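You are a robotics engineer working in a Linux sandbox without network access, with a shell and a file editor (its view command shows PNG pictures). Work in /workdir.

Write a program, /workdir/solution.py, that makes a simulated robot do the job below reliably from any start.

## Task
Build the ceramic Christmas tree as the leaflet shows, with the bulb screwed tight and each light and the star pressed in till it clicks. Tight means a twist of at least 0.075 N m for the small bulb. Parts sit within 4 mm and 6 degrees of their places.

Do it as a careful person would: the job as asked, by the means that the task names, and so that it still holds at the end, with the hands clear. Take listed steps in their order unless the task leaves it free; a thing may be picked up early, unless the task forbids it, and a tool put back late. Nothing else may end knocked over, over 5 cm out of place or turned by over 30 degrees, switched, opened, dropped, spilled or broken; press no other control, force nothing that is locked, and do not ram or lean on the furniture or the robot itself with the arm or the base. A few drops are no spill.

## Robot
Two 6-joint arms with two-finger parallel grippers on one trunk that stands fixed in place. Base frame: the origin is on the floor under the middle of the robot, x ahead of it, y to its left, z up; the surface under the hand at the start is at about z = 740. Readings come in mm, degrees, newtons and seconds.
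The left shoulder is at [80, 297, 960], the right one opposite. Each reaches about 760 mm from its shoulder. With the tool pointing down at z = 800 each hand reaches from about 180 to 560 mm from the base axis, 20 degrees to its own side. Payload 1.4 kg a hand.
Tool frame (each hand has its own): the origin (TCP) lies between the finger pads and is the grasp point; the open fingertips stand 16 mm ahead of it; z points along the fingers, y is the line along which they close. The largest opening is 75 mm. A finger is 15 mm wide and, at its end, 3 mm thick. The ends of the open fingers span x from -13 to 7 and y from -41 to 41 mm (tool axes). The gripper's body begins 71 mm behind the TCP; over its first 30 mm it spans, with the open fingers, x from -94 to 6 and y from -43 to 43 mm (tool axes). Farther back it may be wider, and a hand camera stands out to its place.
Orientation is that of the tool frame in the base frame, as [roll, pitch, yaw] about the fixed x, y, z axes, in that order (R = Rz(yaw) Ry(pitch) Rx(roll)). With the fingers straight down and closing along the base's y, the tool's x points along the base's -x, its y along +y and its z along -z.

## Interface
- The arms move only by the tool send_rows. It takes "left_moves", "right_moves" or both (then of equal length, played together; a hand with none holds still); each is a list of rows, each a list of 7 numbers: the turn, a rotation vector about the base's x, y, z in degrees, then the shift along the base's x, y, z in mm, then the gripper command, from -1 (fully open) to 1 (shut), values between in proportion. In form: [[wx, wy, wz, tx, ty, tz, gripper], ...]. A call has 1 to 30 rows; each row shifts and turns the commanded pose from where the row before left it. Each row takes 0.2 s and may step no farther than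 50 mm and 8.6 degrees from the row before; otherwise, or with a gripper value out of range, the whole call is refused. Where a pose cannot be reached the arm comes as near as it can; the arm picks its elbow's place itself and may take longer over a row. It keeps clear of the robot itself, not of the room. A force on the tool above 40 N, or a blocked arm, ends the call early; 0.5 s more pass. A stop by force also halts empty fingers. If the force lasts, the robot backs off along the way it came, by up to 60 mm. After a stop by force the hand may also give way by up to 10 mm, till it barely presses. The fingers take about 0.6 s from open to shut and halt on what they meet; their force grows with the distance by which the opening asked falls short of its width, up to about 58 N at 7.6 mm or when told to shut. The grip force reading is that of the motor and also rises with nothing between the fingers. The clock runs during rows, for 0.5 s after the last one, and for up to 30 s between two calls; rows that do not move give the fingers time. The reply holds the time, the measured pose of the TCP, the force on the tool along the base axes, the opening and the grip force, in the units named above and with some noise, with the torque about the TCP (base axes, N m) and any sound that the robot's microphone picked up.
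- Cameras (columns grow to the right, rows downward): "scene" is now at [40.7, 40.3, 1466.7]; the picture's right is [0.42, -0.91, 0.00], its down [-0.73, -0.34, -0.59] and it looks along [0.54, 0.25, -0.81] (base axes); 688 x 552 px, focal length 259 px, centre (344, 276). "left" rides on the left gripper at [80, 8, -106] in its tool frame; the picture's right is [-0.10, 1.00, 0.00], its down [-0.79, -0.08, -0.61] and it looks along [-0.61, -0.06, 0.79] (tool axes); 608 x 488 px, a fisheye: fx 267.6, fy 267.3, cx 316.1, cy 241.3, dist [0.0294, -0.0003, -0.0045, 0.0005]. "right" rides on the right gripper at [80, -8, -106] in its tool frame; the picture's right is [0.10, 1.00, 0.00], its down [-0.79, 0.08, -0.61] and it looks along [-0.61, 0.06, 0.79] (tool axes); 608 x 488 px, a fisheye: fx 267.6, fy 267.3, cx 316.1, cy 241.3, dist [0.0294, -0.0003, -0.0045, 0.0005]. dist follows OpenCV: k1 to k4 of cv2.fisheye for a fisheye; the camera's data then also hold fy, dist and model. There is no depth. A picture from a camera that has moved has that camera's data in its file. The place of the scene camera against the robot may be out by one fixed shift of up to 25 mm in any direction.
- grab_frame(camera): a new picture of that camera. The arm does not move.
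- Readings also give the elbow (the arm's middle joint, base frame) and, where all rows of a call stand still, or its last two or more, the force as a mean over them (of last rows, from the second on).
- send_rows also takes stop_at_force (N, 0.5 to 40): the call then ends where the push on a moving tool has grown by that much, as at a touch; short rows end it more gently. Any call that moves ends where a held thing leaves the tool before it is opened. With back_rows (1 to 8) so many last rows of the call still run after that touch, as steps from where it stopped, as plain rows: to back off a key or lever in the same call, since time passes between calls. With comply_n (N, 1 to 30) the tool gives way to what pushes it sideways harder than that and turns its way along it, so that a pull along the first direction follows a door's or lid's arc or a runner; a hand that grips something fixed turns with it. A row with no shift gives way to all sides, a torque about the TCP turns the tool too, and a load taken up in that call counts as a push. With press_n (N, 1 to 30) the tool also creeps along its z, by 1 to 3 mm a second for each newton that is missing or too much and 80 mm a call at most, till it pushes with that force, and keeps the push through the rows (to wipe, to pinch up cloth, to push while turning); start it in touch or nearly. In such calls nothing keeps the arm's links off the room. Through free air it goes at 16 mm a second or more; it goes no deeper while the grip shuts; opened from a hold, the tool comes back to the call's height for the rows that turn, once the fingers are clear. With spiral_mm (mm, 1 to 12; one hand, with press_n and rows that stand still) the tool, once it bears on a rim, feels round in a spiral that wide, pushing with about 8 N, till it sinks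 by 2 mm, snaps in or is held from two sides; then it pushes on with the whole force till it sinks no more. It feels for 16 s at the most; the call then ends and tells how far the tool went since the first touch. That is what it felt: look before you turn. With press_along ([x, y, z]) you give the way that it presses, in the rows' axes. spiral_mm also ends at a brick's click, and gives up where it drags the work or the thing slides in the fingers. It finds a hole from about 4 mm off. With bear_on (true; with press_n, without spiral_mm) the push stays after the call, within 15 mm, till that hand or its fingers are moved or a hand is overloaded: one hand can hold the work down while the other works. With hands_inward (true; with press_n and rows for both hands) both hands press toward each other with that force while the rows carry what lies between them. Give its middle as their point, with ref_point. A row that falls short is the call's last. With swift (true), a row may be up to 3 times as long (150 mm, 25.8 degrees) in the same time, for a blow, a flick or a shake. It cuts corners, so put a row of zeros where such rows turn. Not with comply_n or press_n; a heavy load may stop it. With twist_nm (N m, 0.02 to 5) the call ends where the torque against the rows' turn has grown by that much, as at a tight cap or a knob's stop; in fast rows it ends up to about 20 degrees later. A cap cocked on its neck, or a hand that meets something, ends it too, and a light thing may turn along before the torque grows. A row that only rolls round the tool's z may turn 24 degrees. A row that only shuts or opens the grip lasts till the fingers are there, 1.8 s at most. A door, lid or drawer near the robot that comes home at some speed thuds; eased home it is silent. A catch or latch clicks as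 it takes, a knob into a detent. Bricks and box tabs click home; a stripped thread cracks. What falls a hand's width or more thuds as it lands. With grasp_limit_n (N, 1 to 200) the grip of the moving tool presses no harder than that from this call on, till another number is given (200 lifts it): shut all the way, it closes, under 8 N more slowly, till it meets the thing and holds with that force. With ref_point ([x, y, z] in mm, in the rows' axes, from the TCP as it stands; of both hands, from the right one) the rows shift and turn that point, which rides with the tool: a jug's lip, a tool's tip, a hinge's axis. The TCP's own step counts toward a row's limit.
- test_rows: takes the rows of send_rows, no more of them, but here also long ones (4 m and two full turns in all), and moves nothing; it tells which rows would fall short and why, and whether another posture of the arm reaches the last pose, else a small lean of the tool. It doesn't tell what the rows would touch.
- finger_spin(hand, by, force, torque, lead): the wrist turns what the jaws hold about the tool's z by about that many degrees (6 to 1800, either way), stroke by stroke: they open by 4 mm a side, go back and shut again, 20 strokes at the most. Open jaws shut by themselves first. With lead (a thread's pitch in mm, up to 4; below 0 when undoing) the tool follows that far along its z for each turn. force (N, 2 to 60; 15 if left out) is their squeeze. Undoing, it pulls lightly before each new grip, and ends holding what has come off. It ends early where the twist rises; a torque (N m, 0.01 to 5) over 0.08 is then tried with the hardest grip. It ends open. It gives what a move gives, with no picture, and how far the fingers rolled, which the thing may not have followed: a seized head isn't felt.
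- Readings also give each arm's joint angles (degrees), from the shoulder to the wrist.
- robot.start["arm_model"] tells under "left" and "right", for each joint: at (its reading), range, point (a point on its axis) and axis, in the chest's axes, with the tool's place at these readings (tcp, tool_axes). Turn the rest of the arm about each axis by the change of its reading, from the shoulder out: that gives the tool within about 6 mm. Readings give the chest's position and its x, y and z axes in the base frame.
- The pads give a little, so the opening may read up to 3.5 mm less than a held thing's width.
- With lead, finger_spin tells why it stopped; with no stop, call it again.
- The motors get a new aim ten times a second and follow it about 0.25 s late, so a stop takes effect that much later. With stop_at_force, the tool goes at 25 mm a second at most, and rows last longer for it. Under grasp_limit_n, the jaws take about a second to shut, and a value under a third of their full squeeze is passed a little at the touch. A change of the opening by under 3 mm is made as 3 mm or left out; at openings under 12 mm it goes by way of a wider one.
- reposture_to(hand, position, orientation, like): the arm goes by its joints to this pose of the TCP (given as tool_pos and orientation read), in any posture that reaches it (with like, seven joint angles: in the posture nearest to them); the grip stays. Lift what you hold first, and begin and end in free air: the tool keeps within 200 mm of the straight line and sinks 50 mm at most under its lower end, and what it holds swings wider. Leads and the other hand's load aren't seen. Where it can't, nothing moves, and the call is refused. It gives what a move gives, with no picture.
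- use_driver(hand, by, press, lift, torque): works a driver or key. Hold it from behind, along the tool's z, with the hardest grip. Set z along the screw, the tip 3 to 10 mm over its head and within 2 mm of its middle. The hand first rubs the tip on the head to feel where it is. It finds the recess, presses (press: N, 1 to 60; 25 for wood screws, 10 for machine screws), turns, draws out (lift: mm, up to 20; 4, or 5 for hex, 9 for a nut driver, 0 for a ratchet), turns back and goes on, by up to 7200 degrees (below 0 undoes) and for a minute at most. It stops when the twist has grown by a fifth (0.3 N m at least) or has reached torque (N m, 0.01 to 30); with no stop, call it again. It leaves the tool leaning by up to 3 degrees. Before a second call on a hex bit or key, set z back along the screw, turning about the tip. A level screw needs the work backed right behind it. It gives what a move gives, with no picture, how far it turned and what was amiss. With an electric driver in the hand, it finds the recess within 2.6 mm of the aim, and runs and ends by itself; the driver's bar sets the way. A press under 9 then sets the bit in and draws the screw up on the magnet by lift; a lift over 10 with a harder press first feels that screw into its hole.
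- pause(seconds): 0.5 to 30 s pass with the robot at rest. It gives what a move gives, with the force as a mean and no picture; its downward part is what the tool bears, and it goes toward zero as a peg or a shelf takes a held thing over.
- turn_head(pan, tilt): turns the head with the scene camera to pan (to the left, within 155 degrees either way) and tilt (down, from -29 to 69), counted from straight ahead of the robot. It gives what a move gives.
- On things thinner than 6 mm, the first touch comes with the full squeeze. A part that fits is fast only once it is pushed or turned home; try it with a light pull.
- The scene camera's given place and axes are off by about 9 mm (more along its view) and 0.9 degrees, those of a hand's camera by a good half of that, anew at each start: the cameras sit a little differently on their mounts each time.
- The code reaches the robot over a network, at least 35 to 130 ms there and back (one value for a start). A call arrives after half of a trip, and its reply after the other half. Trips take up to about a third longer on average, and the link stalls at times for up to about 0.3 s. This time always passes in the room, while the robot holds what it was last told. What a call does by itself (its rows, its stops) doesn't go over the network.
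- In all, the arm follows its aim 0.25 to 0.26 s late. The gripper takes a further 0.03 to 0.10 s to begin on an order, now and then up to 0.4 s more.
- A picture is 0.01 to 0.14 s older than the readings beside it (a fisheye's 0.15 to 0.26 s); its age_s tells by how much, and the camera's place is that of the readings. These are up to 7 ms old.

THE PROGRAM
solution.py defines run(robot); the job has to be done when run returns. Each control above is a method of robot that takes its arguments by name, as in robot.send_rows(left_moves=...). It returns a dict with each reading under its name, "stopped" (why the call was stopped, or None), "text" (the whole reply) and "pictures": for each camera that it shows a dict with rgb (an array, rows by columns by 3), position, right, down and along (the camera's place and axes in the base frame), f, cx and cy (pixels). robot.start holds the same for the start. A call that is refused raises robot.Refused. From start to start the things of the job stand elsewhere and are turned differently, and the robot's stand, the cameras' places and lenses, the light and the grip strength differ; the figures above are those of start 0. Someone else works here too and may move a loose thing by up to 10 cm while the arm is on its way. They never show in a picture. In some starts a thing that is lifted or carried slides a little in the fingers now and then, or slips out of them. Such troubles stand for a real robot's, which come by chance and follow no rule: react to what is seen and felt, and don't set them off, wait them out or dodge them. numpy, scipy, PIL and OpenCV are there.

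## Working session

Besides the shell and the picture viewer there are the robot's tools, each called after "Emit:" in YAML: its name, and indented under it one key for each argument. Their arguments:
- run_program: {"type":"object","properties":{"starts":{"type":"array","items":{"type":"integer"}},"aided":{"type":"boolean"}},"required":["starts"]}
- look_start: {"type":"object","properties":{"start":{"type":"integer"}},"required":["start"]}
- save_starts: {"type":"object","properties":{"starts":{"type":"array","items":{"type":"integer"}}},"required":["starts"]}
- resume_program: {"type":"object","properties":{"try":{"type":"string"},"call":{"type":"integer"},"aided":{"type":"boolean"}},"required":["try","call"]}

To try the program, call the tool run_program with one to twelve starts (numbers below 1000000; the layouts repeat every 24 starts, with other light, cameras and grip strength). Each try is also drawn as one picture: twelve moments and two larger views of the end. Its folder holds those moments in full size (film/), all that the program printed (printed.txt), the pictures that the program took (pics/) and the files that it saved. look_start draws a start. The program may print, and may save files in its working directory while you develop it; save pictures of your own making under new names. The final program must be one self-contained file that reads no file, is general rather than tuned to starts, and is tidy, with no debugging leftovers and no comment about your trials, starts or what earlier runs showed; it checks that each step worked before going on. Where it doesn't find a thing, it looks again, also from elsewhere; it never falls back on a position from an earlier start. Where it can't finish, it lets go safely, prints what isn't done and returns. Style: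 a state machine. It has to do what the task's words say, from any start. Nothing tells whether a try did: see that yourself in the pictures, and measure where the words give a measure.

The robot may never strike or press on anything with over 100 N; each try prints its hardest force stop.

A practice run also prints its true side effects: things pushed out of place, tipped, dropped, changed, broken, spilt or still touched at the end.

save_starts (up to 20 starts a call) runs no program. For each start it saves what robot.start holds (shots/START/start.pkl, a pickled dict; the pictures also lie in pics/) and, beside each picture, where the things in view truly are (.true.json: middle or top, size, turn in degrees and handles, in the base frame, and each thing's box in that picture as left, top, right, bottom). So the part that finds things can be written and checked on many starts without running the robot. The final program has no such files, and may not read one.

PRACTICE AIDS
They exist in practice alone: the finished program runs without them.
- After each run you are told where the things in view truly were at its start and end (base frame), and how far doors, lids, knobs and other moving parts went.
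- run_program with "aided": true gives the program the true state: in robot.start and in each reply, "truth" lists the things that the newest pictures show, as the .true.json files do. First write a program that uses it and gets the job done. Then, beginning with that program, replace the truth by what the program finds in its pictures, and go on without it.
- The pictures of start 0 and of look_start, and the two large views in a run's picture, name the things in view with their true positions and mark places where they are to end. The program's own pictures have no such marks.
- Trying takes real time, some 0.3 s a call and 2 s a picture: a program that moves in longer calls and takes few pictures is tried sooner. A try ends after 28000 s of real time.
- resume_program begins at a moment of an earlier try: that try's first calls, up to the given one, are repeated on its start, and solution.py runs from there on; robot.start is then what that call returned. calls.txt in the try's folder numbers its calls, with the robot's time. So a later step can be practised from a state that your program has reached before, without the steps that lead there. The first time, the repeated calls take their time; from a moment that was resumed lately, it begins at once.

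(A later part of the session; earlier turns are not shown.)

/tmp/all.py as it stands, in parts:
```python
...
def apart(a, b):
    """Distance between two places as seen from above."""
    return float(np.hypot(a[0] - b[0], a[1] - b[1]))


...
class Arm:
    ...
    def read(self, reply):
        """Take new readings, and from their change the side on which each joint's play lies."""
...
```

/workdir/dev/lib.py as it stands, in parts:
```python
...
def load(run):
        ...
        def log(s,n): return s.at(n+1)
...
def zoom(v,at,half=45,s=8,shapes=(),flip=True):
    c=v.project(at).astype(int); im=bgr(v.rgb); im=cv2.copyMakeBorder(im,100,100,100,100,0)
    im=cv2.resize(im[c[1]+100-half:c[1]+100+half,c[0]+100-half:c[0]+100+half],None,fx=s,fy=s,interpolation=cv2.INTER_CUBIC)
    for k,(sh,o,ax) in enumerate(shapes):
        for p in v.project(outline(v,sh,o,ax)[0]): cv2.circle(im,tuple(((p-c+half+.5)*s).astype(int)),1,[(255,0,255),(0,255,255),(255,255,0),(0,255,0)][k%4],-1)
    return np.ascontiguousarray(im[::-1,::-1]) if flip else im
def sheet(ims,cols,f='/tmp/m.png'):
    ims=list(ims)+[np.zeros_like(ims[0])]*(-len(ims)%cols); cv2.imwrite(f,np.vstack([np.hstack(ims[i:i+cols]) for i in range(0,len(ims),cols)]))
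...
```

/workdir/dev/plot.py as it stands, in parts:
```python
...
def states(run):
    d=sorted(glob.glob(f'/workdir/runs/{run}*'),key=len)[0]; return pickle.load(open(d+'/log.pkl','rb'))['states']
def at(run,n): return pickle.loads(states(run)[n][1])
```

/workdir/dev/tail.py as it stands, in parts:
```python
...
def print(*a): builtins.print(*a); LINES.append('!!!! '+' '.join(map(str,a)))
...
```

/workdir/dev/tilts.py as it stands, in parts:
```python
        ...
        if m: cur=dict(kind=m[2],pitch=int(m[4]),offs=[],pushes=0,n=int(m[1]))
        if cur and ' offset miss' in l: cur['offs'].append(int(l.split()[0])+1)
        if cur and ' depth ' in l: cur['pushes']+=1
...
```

View /workdir/runs/048_start214/film.png

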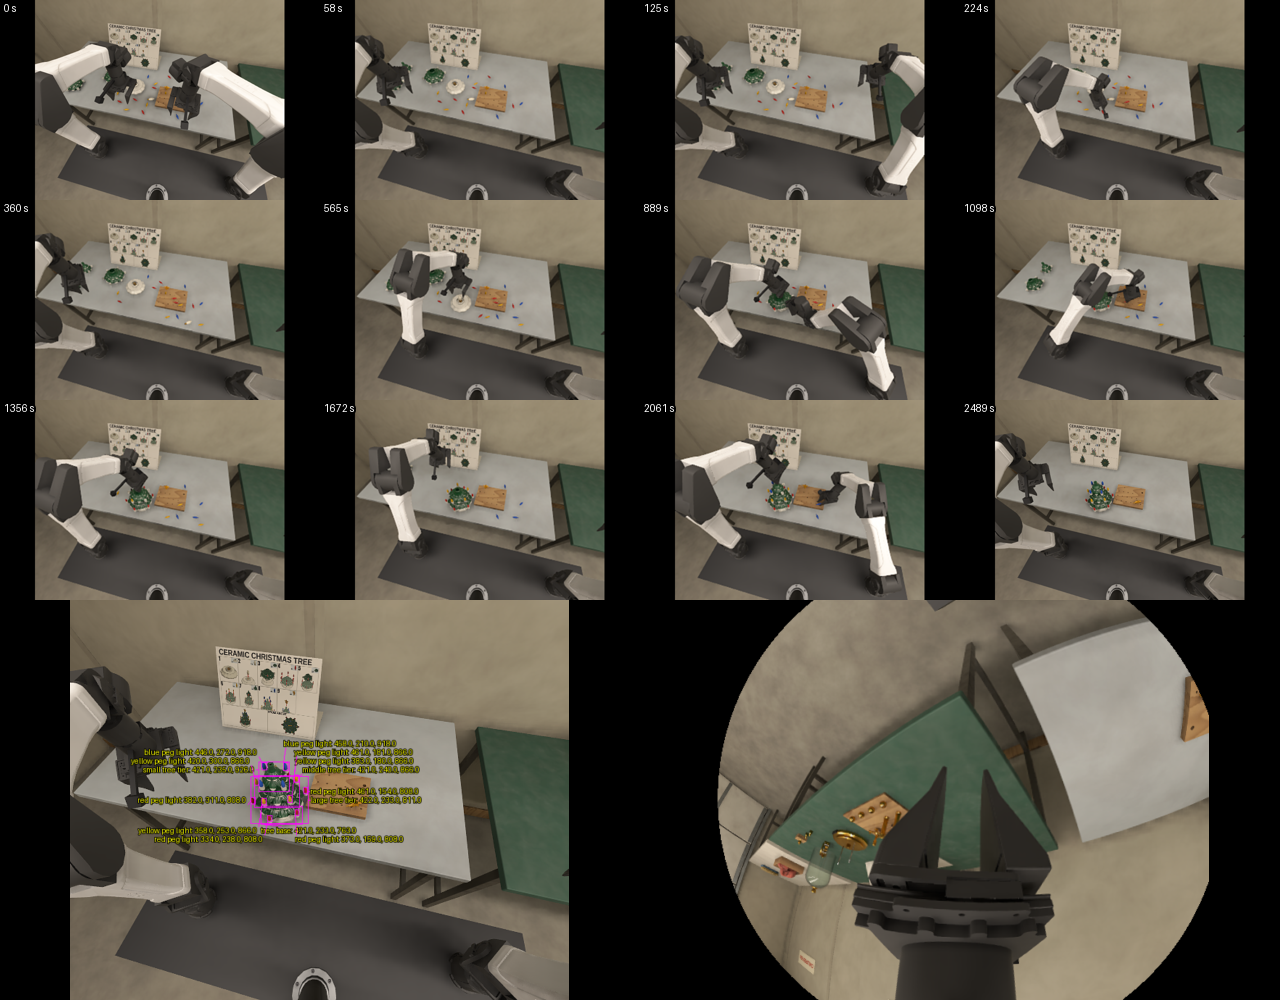

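```bash
cd /workdir/dev; for r in /workdir/runs/048_start*; do echo $r | tail -c 4; grep -v TEXT $r/log.txt | awk '/== star/ {f=1} f' | grep -E "offset miss|depth|drive r" | sed -E 's/ +/ /g; s/mouth.*//; s/at \[.*F/F/; s/ \[\]//; s/\[.d.*//' | cut -d' ' -f2- | tr '\n' ';' | sed 's/offset miss//g; s/drive r//g' | cut -c1-420; echo; done; cat > t.py <<'EOF'
from plot import *
b,V,S=load('048_start214'); ims=[]
for n in (1140,1141,1143,1200,1201):
    v=V.at(n); P=np.array([408.5,246.3,975]) if v.e['arm']=='right' else np.array([412,244,975.]); ims.append(zoom(v,P,50,4))
sheet(ims,3)
EOF
python3 t.py
```

```text
212
 [ 0.9 6.2 -16.4] ; [0.9 1. 1.4] ; [ 0.6 -0.7 -3.9] ; [ 0.7 -0.2 -9.9] 3 F [1.5 1.3 3. ];depth 1.5 ; [ 0.9 0. -10.9] 6 F [1. 1.2 1.7];depth 9.6 ; [ 0.9 0. -13.9] 16 F [ 2. 3.2 10. ]; [ 0.9 0. -13.9] 0 F [-1.5 -1.1 -1.8];

213
912  [ -1.2 3. -17.5] ;915  [ 1.5 -0.4 -0.7] ;918  [-0.1 0.1 -9. ] ;921  [ 1.2 0.9 -2.4] ;924  [ 0.5 0.4 -4. ] ;925  [ -0.1 0.4 -10. ] 3 F [-0.8 -1.4 1.2];926 depth 9.1 ;927  [ 0.1 0.6 -14. ] 16 F [ 2.2 1.9 15.6];928  [ 0.1 0.6 -14. ] 0 F [-0.2 -0.8 -1.4];

214
 [ -3.5 4.5 -18.4] ; [-1.8 -0.3 3.8] ; [ -0.2 0. -10.8] ; [ 0.5 -0.7 -9.8] ; [ 1.2 0.1 -3.3] ; [ 0.4 0.8 -9.3] 3 F [-0.4 0.1 6.1];depth 2.6 ; [ 0.6 1.1 -13.3] 16 F [ 0. -1.6 16.2]; [ 0.6 1.1 -15.3] 19 F [ 1.3 1.3 20.9]; [ 0.6 1.1 -16.3] 22 F [ 1.8 1.6 21.8]; [ 0.6 1.1 -18.3] 22 F [ 2.1 1.8 21.9]; [ 0.6 1.1 -18.3] 0 F [0.2 0.4 0.8];

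215
985  [ 0.8 3. -15.7] ;988  [ 2.8 0.9 -0.2] ;991  [ 0.6 -0.4 -8. ] ;994  [ 1.3 0.8 -1.9] ;995  [ 0.3 1.2 -7.9] 3 F [ 0. -0.7 -0.3];996 depth 7.6 ;997  [ 0.6 1.4 -11.9] 16 F [ 1.4 1.1 14.9];998  [ 0.6 1.4 -11.9] 0 F [-0.4 -0.7 -2. ];

216
986  [ -0.7 4.1 -20.1] ;989  [-0.7 -0.4 -0.8] ;992  [ 1.5 0.1 -5.6] ;993  [ 0.6 1. -11.6] 3 F [0.5 0.5 0.2];994 depth 8.3 ;995  [ 0.7 1.3 -15.6] 16 F [ 0.3 1.6 12.1];996  [ 0.7 1.3 -17.6] 19 F [ 1.1 2.7 15. ];997  [ 0.7 1.3 -17.6] 0 F [-0.5 0.8 -1.4];

217
952  [ -0.1 5.3 -18.2] ;955  [-0.4 1. -2.6] ;958  [ 1.3 -0.6 -2.9] ;959  [ 1.1 0.4 -8.9] 3 F [-1.5 -2.8 0.1];960 depth 1.5 ;961  [ 1.3 0.7 -9.9] 6 F [-0.7 -0.1 10.2];962 depth 1.3 ;963  [ 1.3 0.7 -9.9] 0 F [-2. -3.1 -1.3];966  [ 2.7 -0.8 -4.7] ;969  [ 0.1 0.2 -4.1] ;970  [ 0.5 0.9 -10.1] 3 F [2.7 2.5 1.8];971 depth 9.2 ;972  [ 0.6 1.2 -14.1] 16 F [ 2.6 3.5 14.2];973  [ 0.6 1.2 -14.1] 0 F [-1.5 -1.8 -1.1];

218
 [ -0.4 4.9 -20. ] ; [0.8 1.5 2. ] ; [ 1.5 -0.1 -5.6] ; [ 0.9 0.8 -11.6] 3 F [0.7 0.2 6.2];depth 1.4 ; [ 1.1 1. -12.6] 6 F [-0.3 -0.8 9.5];depth 1.5 ; [ 1.1 1. -12.6] 0 F [0.7 1.3 0.4]; [ 1.6 -2.4 -5.5] ; [ 0.9 -1.6 -5.2] ; [-0.8 -2.5 -5.4] ; [-0.5 -1.7 -4.1] ; [ 1.5 1.7 -4.8] ; [-0.6 1.7 -3.6] ; [-1.2 0.6 -3.5] ; [-0.7 0.2 -9.5] 3 F [0.8 0.7 1.3];depth 5.2 ; [ -0.5 0.4 -13.5] 16 F [ 2.5 3.2 14.8]; [ -0.5 0.4 -13.5] 

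219
 [ -3.5 7. -14.7] ; [ 3.5 1. -0.6] ; [-1.3 0.2 -5. ] ; [-0.2 0.2 -5.1] ; [ -0.5 -0.1 -11.1] 3 F [0.7 0.1 0.5];depth 8.6 ; [ -0.2 0.1 -15.1] 16 F [ 2.6 3.6 14.8]; [ -0.2 0.1 -15.1] 0 F [-0.7 -1.8 -1.1];

220
 [ 0.4 4.1 -13.5] ; [ 1.2 -0.1 -4.6] ; [ 0.6 0.7 -10.6] 3 F [-1.5 -2.2 -1.7];depth 7.7 ; [ 0.7 0.9 -14.6] 16 F [ 0.4 0.6 11.4]; [ 0.7 0.9 -14.6] 0 F [-1.1 -2.5 -1.9];

221
 [ -1.1 4.3 -17.9] ; [3.3 0.4 1.4] ; [ 0.2 0.3 -4.9] ; [ -0.3 0.1 -10.9] 3 F [1.7 2.6 2.2];depth 9.2 ; [ -0.1 0.3 -14.9] 16 F [ 1.4 2.3 10.8]; [ -0.1 0.3 -16.9] 19 F [ 3.2 4.4 16.7]; [ -0.1 0.3 -16.9] 0 F [-1.5 -2.2 -2. ];

222
947  [ -0.7 4.7 -16.3] ;950  [-0. 1.3 -3.1] ;953  [ 0. 0.1 -5.6] ;954  [ -0.2 -0.2 -11.6] 3 F [1.4 1.9 1. ];955 depth 6.2 ;956  [ -0. 0.1 -15.6] 16 F [ 2.4 2.9 15.1];957  [ -0. 0.1 -17.6] 19 F [ 2.2 4. 16.4];958  [ -0. 0.1 -17.6] 0 F [2.8 1.5 0.7];

223
 [ -0.5 3.8 -14.1] ; [ 1.1 0.4 -1.5] ; [ 0.3 0.9 -7.5] 3 F [0.6 1.2 0.7];depth 8.8 ; [ 0.4 1.1 -11.5] 16 F [ 2.2 3. 13.7]; [ 0.4 1.1 -11.5] 0 F [ 0.3 -0.5 -1.5];
```

View /tmp/m.png

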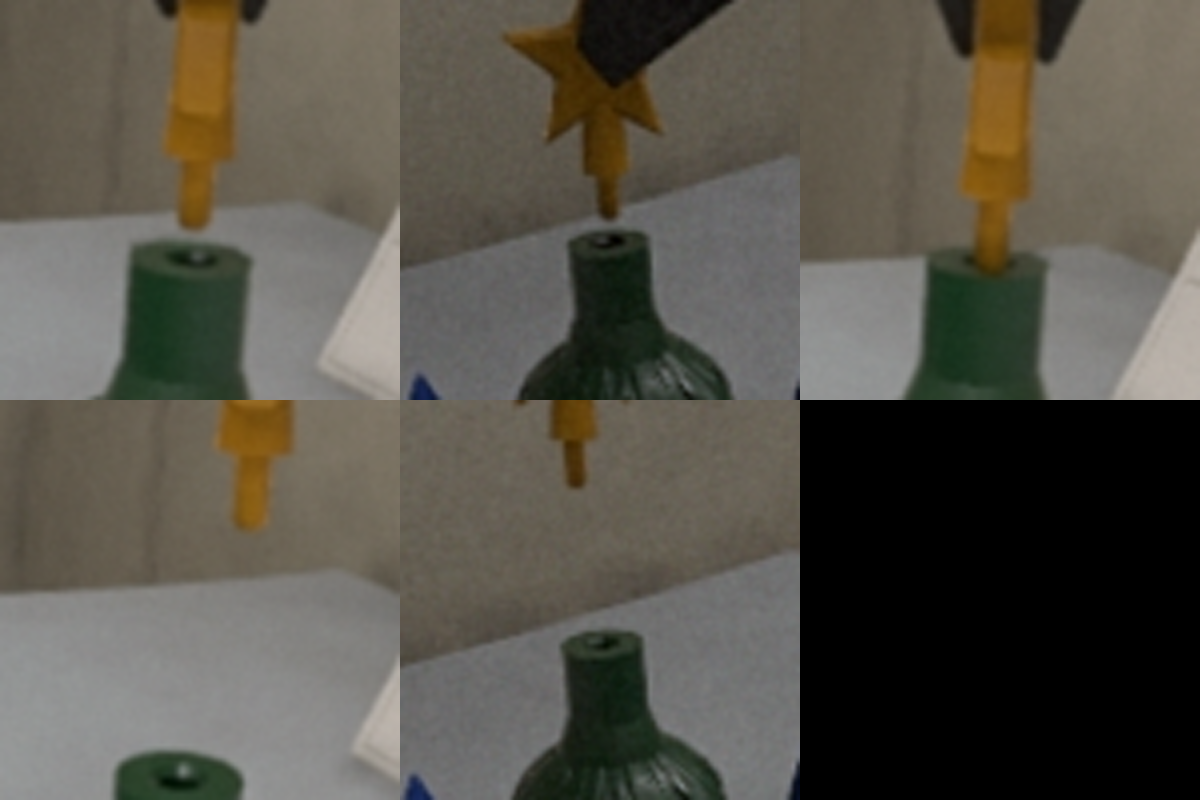

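```bash
cd /workdir/dev; cat > t.py <<'EOF'
from plot import *
import re
# depth readings and what followed
R=collections.defaultdict(list)
for f in sorted(glob.glob('/workdir/runs/04[678]_start*/log.txt')):
    L=[l for l in open(f).read().splitlines()]; kind=None
    for i,l in enumerate(L):
        m=re.search(r' take (\w+)( light)? .* right',l)
        if m: kind='light' if m[2] else m[1]
        m=re.search(r' depth (-?[\d.]+)',l)
        if m:
            nxt=[k for k in L[i+1:i+16]]; d=float(m[1]); dr=[k for k in nxt if 'drive r' in k][:1]
            force=re.search(r'\] (\d+) at',dr[0])[1] if dr else '?'
            end=next((('noclick' if 'not click' in k else 'trouble') if k.startswith('!!!!') else 'ok' for k in nxt if k.startswith('!!!!') or 'jaws r' in k),'?')
            if force=='16': R[kind].append((d,end,f.split('/')[3][-3:]))
for k,v in R.items(): print(k,len(v),np.percentile([x[0] for x in v],[1,5,25,50,75,95]),[x for x in sorted(v) if x[0]<4.5 or x[1]!='ok'])
S=states('048_start214')
for n in sorted(k for k in S if k!='end'):
    if n>900 and S[n][0] in('light','star','recover'): a=at('048_start214',n).right; print(n,S[n][0],a.lag[1],a.lag[-1])
EOF
python3 t.py | tr -d "'" | cut -c1-900
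```

```text
light 473 [2.67 3.3  4.2  4.6  5.   5.44] [(2.4, ok, 189), (2.4, ok, 208), (2.5, ok, 175), (2.6, ok, 173), (2.6, ok, 206), (2.7, ok, 189), (2.8, ok, 168), (2.8, ok, 205), (2.8, ok, 217), (2.9, noclick, 200), (2.9, noclick, 202), (2.9, ok, 175), (3.0, ok, 175), (3.0, ok, 186), (3.0, ok, 206), (3.0, ok, 210), (3.1, ok, 205), (3.1, ok, 206), (3.1, ok, 217), (3.1, ok, 218), (3.2, ok, 168), (3.2, ok, 205), (3.2, ok, 210), (3.3, ok, 180), (3.3, ok, 223), (3.4, ok, 180), (3.4, ok, 223), (3.5, noclick, 191), (3.5, ok, 168), (3.5, ok, 173), (3.5, ok, 180), (3.5, ok, 180), (3.5, ok, 189), (3.5, ok, 209), (3.6, ok, 177), (3.6, ok, 186), (3.6, ok, 205), (3.6, ok, 209), (3.6, ok, 210), (3.6, ok, 216), (3.6, ok, 223), (3.7, ok, 180), (3.7, ok, 205), (3.7, ok, 217), (3.7, ok, 217), (3.8, ok, 175), (3.8, ok, 184), (3.8, ok, 200), (3.8, ok, 203), (3.8, ok, 207), (3.8, ok, 207), (3.8, ok, 214), (3.8, ok, 
star 25 [2.52 2.64 6.2  8.8  9.1  9.58] [(2.5, ok, 184), (2.6, noclick, 214), (2.8, ok, 168), (3.0, ok, 209)]
924 light [-0.    0.36 -0.23  0.45  0.48  0.49] [-0.05 -0.2  -0.15 -0.57 -0.45 -0.45]
969 light [ 0.02  0.44 -0.22  0.45  0.52  0.53] [-0.05 -0.2  -0.15 -0.59 -0.45 -0.45]
987 recover [ 0.02  0.39 -0.11  0.45  0.5   0.6 ] [-0.05 -0.2  -0.15 -0.67 -0.45 -0.45]
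1030 light [ 0.02  0.39 -0.11  0.45  0.5   0.6 ] [-0.05 -0.2  -0.15 -0.67 -0.45 -0.45]
1071 light [0.05 0.34 0.04 0.45 0.58 0.69] [-0.05 -0.2  -0.15 -0.84 -0.45 -0.45]
1109 star [0.1  0.31 0.27 0.45 0.5  0.53] [-0.05 -0.2  -0.15 -1.05 -0.45 -0.45]
1146 recover [0.12 0.31 1.35 0.45 0.63 0.54] [-0.05 -0.99 -0.15 -1.67 -0.45 -0.45]
1181 star [0.12 0.31 1.35 0.45 0.63 0.54] [-0.05 -0.99 -0.15 -1.67 -0.45 -0.45]
1200 recover [0.12 0.31 1.35 0.45 0.63 0.54] [-0.05 -0.99 -0.15 -1.67 -0.45 -0.45]
1234 star [0.12 0.31 1.35 0.45 0.63 0.54] [-0.05 -0.99 -0.15 -1.67 -0.45 -0.45]
1250 recover [0.12 0.31 1.35 0.45 0.63 0.54] [-0.05 -0.99 -0.15 -1.67 -0.45 -0.45]
```

```bash
cd /workdir/dev; grep TEXT /workdir/runs/048_start214/log.txt | awk '$1>1120' | cut -c1-250 | head; cat > t.py <<'EOF'
from plot import *
b,V,S=load('048_start214')
for n in (1128,1131,1134,1137,1140,1200):
    v=V.at(n); print(n,v.e['arm'],v.tool_at,v.bent, np.degrees(np.arccos(-v.tool_axes[2,2])).round(1))
for r in range(212,224):
    b,V,S=load('048_start%d'%r); e=[e for e in V.entries if e['state']=='star' and e['arm']=='right'][2]; e2=[e for e in V.entries if e['state']=='light' and e['arm']=='right'][-1]
    print(r,'far %.0f'%apart(b.site,b.right.foot),'star q',e['bent'].round(),'blue q3',e2['bent'][2].round(),'lags',b.right.lag[1],b.right.lag[-1],'|',b.left.lag[1][:3],b.left.lag[-1][3:])
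print(b.right.limits.T)
EOF
python3 t.py; sed -n 1190,1203p /workdir/runs/048_start214/calls.txt | cut -c1-200
```

```text
1128 right [ 408.88  238.04 1027.69] [55.22 56.21 25.46 44.36 89.84 -3.79] 55.2
1131 right [ 403.07  237.04 1009.81] [55.69 51.   39.25 36.14 90.12 -3.46] 54.8
1134 right [ 402.57  236.05 1021.74] [55.65 51.31 36.12 38.58 90.07 -3.58] 55.2
1137 right [ 401.88  234.21 1020.23] [55.58 49.6  39.81 36.32 89.98 -3.47] 55.5
1140 right [ 401.64  234.05 1014.7 ] [55.66 48.94 42.27 34.55 90.19 -3.52] 55.4
1200 right [ 412.07  238.87 1027.24] [54.99 56.16 26.08 43.24 89.67 -3.78] 55.7
212 far 627 star q [53. 46. 48. 29. 91.  1.] blue q3 99.0 lags [0.13 0.17 0.69 0.45 0.22 0.76] [-0.05 -0.54 -0.15 -1.43 -0.45 -0.45] | [ 0.05  0.   -0.02] [-0.4  -0.45 -0.45]
213 far 582 star q [ 49.  30.  74.  23. 101.  11.] blue q3 114.0 lags [-0.28 -0.07  0.9   0.45  0.12  0.37] [-0.05 -0.26 -0.15 -1.42 -0.45 -0.45] | [0.03 0.02 1.17] [-1.39 -0.45 -0.45]
214 far 642 star q [56. 51. 39. 36. 90. -3.] blue q3 96.0 lags [0.12 0.31 1.35 0.45 0.63 0.54] [-0.05 -0.99 -0.15 -1.67 -0.45 -0.45] | [-0.07 -0.11  0.31] [-0.6  -0.45 -0.45]
215 far 597 star q [ 48.  35.  67.  26. 100.   8.] blue q3 109.0 lags [-0.01  0.04 -0.55  0.45  0.65  1.04] [-0.05 -0.11 -0.15 -0.06 -0.45 -0.45] | [-0.05  0.17  0.4 ] [-1.08 -0.45 -0.45]
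216 far 643 star q [55. 47. 46. 33. 88.  1.] blue q3 99.0 lags [-0.22  0.43  1.26  0.45  0.15  0.89] [-0.05 -0.68 -0.15 -1.89 -0.45 -0.45] | [-0.18  0.11  0.15] [-0.66 -0.45 -0.45]
217 far 642 star q [52. 50. 40. 36. 93. -2.] blue q3 96.0 lags [0.53 0.42 1.72 0.45 1.2  0.94] [-0.05 -0.86 -0.15 -1.98 -0.45 -0.45] | [ 0.12  0.08 -0.12] [-0.39 -0.45 -0.45]
218 far 644 star q [50. 51. 41. 34. 89. -4.] blue q3 97.0 lags [-0.11  0.14 -0.21  0.45  0.19  0.61] [-0.05 -0.28 -0.15 -0.39 -0.45 -0.45] | [ 0.06  0.08 -0.07] [-0.36 -0.45 -0.45]
219 far 609 star q [ 50.  37.  62.  24. 101.   7.] blue q3 104.0 lags [-0.02  0.36 -0.71  0.45  0.39  0.56] [-0.05  0.05 -0.15 -0.22 -0.45 -0.45] | [0.02 0.39 0.37] [-0.82 -0.45 -0.45]
220 far 639 star q [56. 47. 48. 33. 90.  1.] blue q3 99.0 lags [-0.22  0.59 -0.24  0.45  0.23  0.27] [-0.05  0.07 -0.15 -0.9  -0.45 -0.45] | [0.17 0.03 0.57] [-0.86 -0.45 -0.45]
221 far 628 star q [52. 44. 52. 29. 89.  5.] blue q3 99.0 lags [ 0.09  0.18 -0.82  0.45  0.43  0.15] [-0.05  0.03 -0.15 -0.07 -0.45 -0.45] | [ 0.05 -0.18  0.24] [-0.64 -0.45 -0.45]
222 far 644 star q [49. 49. 43. 32. 86.  2.] blue q3 96.0 lags [0.09 0.5  0.86 0.45 0.58 0.69] [-0.05 -0.7  -0.15 -1.87 -0.45 -0.45] | [ 0.22  0.29 -0.61] [ 0.03 -0.45 -0.45]
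223 far 606 star q [49. 34. 68. 24. 89.  4.] blue q3 108.0 lags [-0.2   0.42 -0.07  0.45 -0.05  0.15] [-0.05 -0.17 -0.15 -1.11 -0.45 -0.45] | [ 0.01 -0.13  0.47] [-0.59 -0.45 -0.45]
[[-148.  -88.    2.  -88.    2. -118.]
 [ 173.  118.  175.   88.  178.  118.]]
1190 2312.3 s grab_frame
1191 2315.0 s send_rows
1192 2317.6 s send_rows
1193 2318.6 s send_rows
1194 2320.4 s send_rows
1195 2321.2 s send_rows
1196 2322.2 s send_rows
1197 2322.3 s grab_frame
1198 2328.7 s send_rows
1199 2328.9 s grab_frame
1200 2329.0 s grab_frame
1201 2330.7 s send_rows
1202 2339.3 s send_rows
1203 2341.3 s send_rows
```

```bash
cd /workdir/dev; wc -l src/*.py; cat build.sh d.sh; cat ex/guard.py
```

```text
    76 src/10_geometry.py
   180 src/20_arm.py
    94 src/25_view.py
   130 src/27_outline.py
   261 src/28_things.py
   279 src/30_rig.py
   164 src/40_calibrate.py
   376 src/50_find.py
   228 src/55_plan.py
   284 src/58_hands.py
   390 src/60_builder.py
  2462 total
#!/bin/bash
# build.sh [experiment.py]
cd /workdir; cat dev/src/*.py "$@" > solution.py; python3 -m py_compile solution.py
#!/bin/bash
# d.sh [extra.py ...] : development build
cd /workdir; dev/build.sh dev/tail.py "$@"

T0=time.time()
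def STOP(b,state): return len(b.troubles)>5 or time.time()-T0>7000
```

```bash
cd /workdir/dev; cat src/60_builder.py
```

```text
# ---------------------------------------------------------------- the job

class Builder:
    """The job as a state machine: each state does one step, checks it and names the next state."""

    def __init__(self, robot):
        self.scene = Scene()
        self.rig = Rig(robot, self.scene)
        self.left, self.right = self.rig.arms
        self.hands, self.planner = Hands(self.rig, self.scene), Planner(self.scene, self.left, self.right)
        self.site = self.station = self.socket = self.mouth = None
        self.parts = self.steps = self.surveys = self.trims = self.turns = self.stops = 0
        self.ready, self.troubles = False, []

    def step(self, state):
        """Run one state. Trouble leads to recovery, and too much of it since the last new part to giving up."""
        if self.scene.parts > self.parts:
            self.parts, self.steps, self.troubles = self.scene.parts, 0, []
        self.steps += 1
        if self.steps > 90 or len(self.troubles) > 10:
            state = "give_up"
        try:
            return getattr(self, state)()
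        except (Trouble, ValueError, cv2.error) as trouble:
            print(f"{state}: {trouble}")
            self.troubles.append(state)
            return None if state == "give_up" else "choose" if isinstance(trouble, Moved) else "recover"

    @property
    def tight(self):
        return self.stops == 3

    @property
    def skew(self):
        """Degrees by which the left hand stands otherwise when the same step has gone wrong more than once."""
        return 12 * (len(self.troubles) % 3 == 2)

    def fitted(self, kind):
        return any(piece.kind == kind for piece in self.scene.fitted)

    def calibrate(self):
        """Let each camera see the board's holes from many sides, to learn how arm and camera truly stand."""
        rig, views, middle = self.rig, [], {}
        for arm in rig.arms:
            arm.calibration = np.zeros(17)
            rig.jaws(arm, 75)
            rig.park(arm)
        for arm in rig.arms:
            for guess in ([450, 0], [450, -120], [450, 120], [330, 0], [560, 0]):
                view = rig.view(arm, [*guess, BOARD_TOP], (340, 300), pitches=(20, 35, 45))
                middle[arm] = rough_board(view) if view else None
                if middle[arm] is not None:
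                    break
            else:
                raise Trouble("the board is not to be seen")
            for q in viewpoints(arm, middle[arm], 9):
                rig.go(arm, q)
                views.append(rig.look(arm))
            rig.park(arm)
        calibration = Calibration(rig.arms, views, middle)
        overview = self.overview()
        self.scene.board = calibration.board
        views += overview
        calibration.use_lights(views, gather([light for view in views for light in lights_in(view, self.scene)]))
        self.scene.board = calibration.board
        take_stock(self.scene, overview)
        return "choose"

    def overview(self):
        """Pictures of the whole table, each time from other places."""
        rig, views = self.rig, []
        shift = np.array([(0, 0), (-40, 70), (40, -70), (-70, -40)][self.surveys % 4])
        self.surveys += 1
        for arm, row in ((self.right, (-250, 0)), (self.left, (230, 480, 700))):
            views += [rig.view(arm, [*(shift + (350, y)), TABLE], (330, 290, 400), pitches=(10, 20, 30)) for y in row]
            views += [rig.view(arm, [*(shift + (620, y)), TABLE], (330, 360), pitches=(25, 35, 45)) for y in row[::-1]]
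            rig.park(arm)
        return [view for view in views if view]

    def survey(self):
        take_stock(self.scene, self.overview())
        return "choose"

    def choose(self):
        """The next step of the leaflet."""
        tier = self.scene.top
        if tier.foot is None:
            raise Trouble("the base is not to be seen")
        if tier is self.scene.base:
            if not self.ready or apart(self.site, tier.foot) > 12:
                return "plan"
            if not self.tight:
                return "tighten" if self.fitted("bulb") else "set_bulb"
        if len(tier.filled) < tier.count:
            return "present"
        if tier is not self.scene.tiers[-1]:
            return "stack"
        return "inspect" if self.fitted("star") else "star"

    def plan(self):
        """Settle where the tree is to stand, and from which side the pieces go in."""
        choice = self.planner.site()
        if choice is None:
            raise Trouble("there is no place for the tree that both arms reach")
        self.site, self.station, self.ready = *choice, False
        self.planner.settle(*choice)
        return "clear"

    def clear(self):
        """Lay aside the pieces that are in the base's way, or that the tree would make hard to get at."""
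        scene, planner = self.scene, self.planner
        tree = [tier.at(self.site, 3) for tier in scene.tiers]
        for piece in sorted(scene.loose("bulb", *COLOURS), key=lambda piece: apart(piece.middle, self.site)):
            later = tree[:("bulb", *COLOURS).index(piece.kind)]
            for _ in range(8):
                if not (piece in planner.in_the_way(self.site) or planner.hindered(piece, later)):
                    break
                if not self.improve([piece], tree):
                    break
        self.ready = apart(self.site, scene.base.foot) < 8
        return "choose" if self.ready else "shift"

    def shift(self):
        """Bring the base to where both arms can work on it."""
        hands, base = self.hands, self.scene.base
        carry = self.planner.for_carrying(base, self.site, bearing(self.site - self.left.foot))
        if carry is None or self.planner.in_the_way(self.site):
            raise Trouble("the base cannot be brought nearer")
        hands.take(base, carry[0])
        hands.lift(self.left, 25)
        if hands.stand(self.site, carry[1], 25) > 4:
            raise Trouble("the base does not stand flat")
        self.rig.release(self.left, 75)
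        self.scene.carry_along(base)
        return "clear"

    def improve(self, pieces, later=()):
        """Move one of the pieces to a better place, or make room round it, or roll it nearer. Returns if it did."""
        hands, planner = self.hands, self.planner
        for piece in pieces:
            detour = planner.detour(piece, later)
            if detour:
                hands.move(piece, *detour)
                return True
        for piece in pieces:
            for other in sorted(self.scene.loose("bulb", *COLOURS), key=lambda near: apart(near.middle, piece.middle)):
                detour = 0 < apart(other.middle, piece.middle) < 150 and planner.detour(other, later)
                if detour and apart(detour[1].middle, piece.middle) > 150:
                    hands.move(other, *detour)
                    return True
            stroke = planner.stroke(piece)
            if stroke:
                hands.rake(piece, stroke)
                return True
        return False

    def prepare(self, kind):
        """A piece of a kind and a grasp with which the right hand can set it in; it is moved first if need be."""
        pieces = self.scene.loose(kind)
        if not pieces:
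            raise Trouble(f"no loose {NAMES[kind]} is to be seen")
        for _ in range(8):
            for piece in pieces:
                grasp = self.planner.for_setting(piece, self.scene.obstacles(piece))
                if grasp:
                    return piece, grasp
            if not self.improve(pieces):
                break
        raise Trouble(f"no {NAMES[kind]} lies so that it can be taken")

    def fetch(self, piece, grasp):
        self.hands.take(piece, grasp)
        self.hands.lift(self.right)

    def pluck(self, kind, mouth):
        """Take out a piece that has been left standing loose in a mouth, and lay it down."""
        piece = Piece.stood(kind, mouth + 4 * UP, self.station)
        self.hands.take(piece, Grasp(self.right, self.station + 180, SETTING_PITCHES[kind][0], 34), look=False)
        self.scene.pieces.append(piece)
        self.empty(self.right)
        return "choose"

    def fix(self, piece, mouth):
        """Note that the piece in the right hand now stands in the tree."""
        piece.foot, piece.axes = mouth - PEG_LENGTH * UP, self.right.pose()[1] @ self.right.held_axes
        self.scene.pieces.remove(piece)
        self.scene.fitted.append(piece)

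    def set_bulb(self):
        """Stand the bulb in its socket."""
        hands, base = self.hands, self.scene.base
        if not self.scene.loose("bulb"):
            self.scene.fitted.append(Piece.stood("bulb", base.foot + 55 * UP))
            return "tighten"
        bulb, grasp = self.prepare("bulb")
        hands.watch(base.foot + base.height * UP, self.station, self.skew)
        self.fetch(bulb, grasp)
        if not find_again(hands.watch(base.foot + base.height * UP, self.station, self.skew), self.scene, base):
            raise Trouble("the base is not where it was")
        mouth = base.foot + base.height * UP
        hands.insert(mouth, self.station + 180, WELL_MARKS)
        self.fix(bulb, mouth + 8 * UP)
        self.rig.release(self.right, 40, 40)
        return "choose"

    def tighten(self):
        """Give the bulb a turn. It is tight once the twist has stopped the wrist three times in a row."""
        self.turns += 1
        self.stops = self.stops + 1 if self.hands.screw(0.1 + 0.01 * self.stops) else 0
        if self.turns > 12 and not self.stops:
            raise Trouble("the bulb does not come tight")
        return "choose"

    def untrue(self, tier):
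        """Look at the top of the tree, and if no socket points to the station, turn one there and return True."""
        if not find_again(self.rig.look(self.left), self.scene, tier):
            raise Trouble(f"the {tier.name} is not where it was")
        self.scene.carry_along(tier)
        if tier is self.scene.base or self.trims > 2:
            return False
        socket = min(range(tier.count), key=lambda k: abs(wrap(tier.yaw + 360 * k / tier.count - self.station)))
        if abs(wrap(tier.yaw + 360 * socket / tier.count - self.station)) < 2.5:
            return False
        self.trims += 1
        self.hands.swing(tier, socket, self.station)
        self.rig.release(self.left, 75)
        return True

    def stack(self):
        """Set the next tier on the tree."""
        rig, hands, arm, below, tier = self.rig, self.hands, self.left, self.scene.top, self.scene.next_tier
        if tier.foot is None:
            raise Trouble(f"the {tier.name} is not to be seen")
        carry = self.planner.for_carrying(tier, np.r_[below.foot[:2], tier.seat], self.station + 110)
        if carry is None:
            return "draw"
        grasp, yaw = carry
        rig.jaws(arm, 75)
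        if tier.level == TABLE:
            rig.hover(arm, tier.at(below.foot).grasp(yaw, grasp.pitch), 15)
            if self.untrue(below):
                return "choose"
        hands.take(tier, grasp)
        hands.lift(arm)
        if hands.stand(below.foot + (tier.seat - below.level) * UP, yaw, tier.clearance) > 6.5:
            raise Trouble(f"the {tier.name} does not go down on its seat")
        tier.stacked, tier.level, self.trims = True, tier.seat, 0
        rig.release(arm, 75)
        return "choose"

    def draw(self):
        """Bring the next tier nearer where it stands too far off for a good grasp."""
        hands, arm, tier = self.hands, self.left, self.scene.next_tier
        view = self.rig.view(arm, tier.foot, (250, 290, 330, 400))
        if not (view and find_again(view, self.scene, tier)):
            raise Trouble(f"the {tier.name} is not where it was")
        choice = self.planner.for_drawing(tier)
        if choice is None or apart(tier.foot, arm.foot) < 500:
            raise Trouble(f"the {tier.name} cannot be reached")
        grasp, yaw, place = choice
        hands.take(tier, grasp, look=False)
        hands.lift(arm, 30)
        hands.stand(place, yaw, 30)
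        self.rig.release(arm, 75)
        return "stack"

    def present(self):
        """The left hand turns the next socket to the station, holds the tier down and sees that the socket is open."""
        rig, tier = self.rig, self.scene.top
        if self.scene.loose(tier.colour):
            self.prepare(tier.colour)
        self.socket = min(set(range(tier.count)) - set(tier.filled),
                          key=lambda k: (tier.yaw + 360 * k / tier.count - self.station + 25) % 360)
        self.hands.swing(tier, self.socket, self.station, 90 + self.skew)
        for force in (9, 20):
            rig.press(self.left, force)
        expected = tier.socket(self.socket)
        mouths = open_sockets(rig.look(self.left), expected, 28)
        if not len(mouths):
            return self.pluck(tier.colour, expected)
        self.mouth = min(mouths, key=lambda mouth: apart(mouth, expected))
        return "light"

    def light(self):
        """The right hand presses a light into the open socket."""
        rig, hands, tier = self.rig, self.hands, self.scene.top
        light, grasp = self.prepare(tier.colour)
        if self.left.held is None:
            return "present"
        self.fetch(light, grasp)
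        if self.left.held is None:
            raise Trouble(f"the left hand has had to let go of the {tier.name}")
        rig.clicked = False
        try:
            hands.click(hands.insert(self.mouth, self.station + 180, SOCKET_MARKS))
        finally:
            if rig.clicked:
                tier.filled.append(self.socket)
                self.scene.pieces.remove(light)
        rig.release(self.right, 26, 25)
        rig.leave_tree(self.left)
        return "choose"

    def star(self):
        """Press the star into the top, its plane along a line of the sockets."""
        rig, hands, tier = self.rig, self.hands, self.scene.top
        mouth = tier.foot + tier.height * UP
        if not self.scene.loose("star"):
            return self.pluck("star", mouth)
        rig.jaws(self.left, 75)
        rig.hover(self.left, tier.grasp(self.station + 110, HOLDING_PITCH), 60, 45)
        if self.untrue(tier):
            return "choose"
        star, grasp = self.prepare("star")
        mouth = tier.foot + tier.height * UP
        hands.watch(mouth, self.station, self.skew)
        self.fetch(star, grasp)
        mouth = sight(hands.watch(mouth, self.station, self.skew), *STEM_MARKS[1], mouth, 10)[0]
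        hands.click(hands.insert(mouth, self.station + 180, STEM_MARKS))
        self.fix(star, mouth)
        across = abs(wrap(star.yaw - self.station, 180)) > 45
        tier.axes = turn([0, 0, self.station - 90 * across + wrap(tier.yaw - self.station, 90)])
        rig.release(self.right, self.right.gap + 24, 30)
        return "inspect"

    def inspect(self):
        """Turn the star with its tier if it has gone in across the sockets' line, and see that it stands on the top."""
        rig, hands, tier, star = self.rig, self.hands, self.scene.top, self.scene.fitted[-1]
        rig.park(self.right)
        if abs(wrap(tier.yaw - self.station)) > 5:
            hands.swing(tier, 0, self.station, 180)
            star.axes = tier.axes
            rig.release(self.left, 75)
            rig.shift(self.left, 70 * heading(self.station))
        model = Piece.stood("star", tier.foot + tier.height * UP, self.station)
        if sight(hands.watch(model.foot, self.station), star.colour, model.shape, model.foot, 10, model.axes)[1] < 0.5:
            self.scene.fitted.remove(star)
            raise Trouble("the star does not stand on the tree")
        rig.park(self.left)
        print("The tree is built.")

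    def empty(self, arm):
        """Put down what a hand holds, or let go of it where it stands, and draw the hand up."""
        hands, thing = self.hands, arm.held
        self.rig.ease(arm)
        if thing is None or arm.gap < 2 or (isinstance(thing, Tier) and thing.stacked):
            self.rig.release(arm, 75 if arm.gap > 15 else 30)
        elif isinstance(thing, Tier):
            hands.lift(arm)
            hands.stand(arm.taken_from, arm.hold.yaw, RISE)
            self.rig.release(arm, 75)
        else:
            hands.lift(arm, 20)
            choice = self.planner.place_for(thing, [arm.hold])
            if choice is None:
                raise Trouble(f"there is no place to lay the {thing.name}")
            hands.lay(arm, choice[1])

    def recover(self):
        """Empty the hands, draw both arms back and look at everything anew. If that has failed, the left goes first."""
        arms = self.rig.arms if self.troubles[-1] == "recover" and len(self.troubles) % 2 else self.rig.arms[::-1]
        for arm in arms:
            self.empty(arm)
        for arm in arms:
            self.rig.reset(arm)
        return "survey" if self.scene.extent is not None else "calibrate"

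    def give_up(self):
        """Tell what is not done, and let go."""
        scene = self.scene
        undone = ["the bulb"] * (not self.tight)
        for tier in scene.tiers:
            undone += [f"the {tier.name}"] * (not tier.stacked)
            undone += [f"{tier.count - len(tier.filled)} of the {tier.colour} lights"] * (len(tier.filled) < tier.count)
        print("Not done:", ", ".join(undone + ["the star"] * (not self.fitted("star"))) or "the last check")
        for arm in (self.right, self.left):
            try:
                self.empty(arm)
            except Trouble:
                self.hands.put_down(arm)
        for arm in self.rig.arms:
            self.rig.park(arm)


def run(robot):
    builder, state = Builder(robot), "calibrate"
    while state:
        state = builder.step(state)
```

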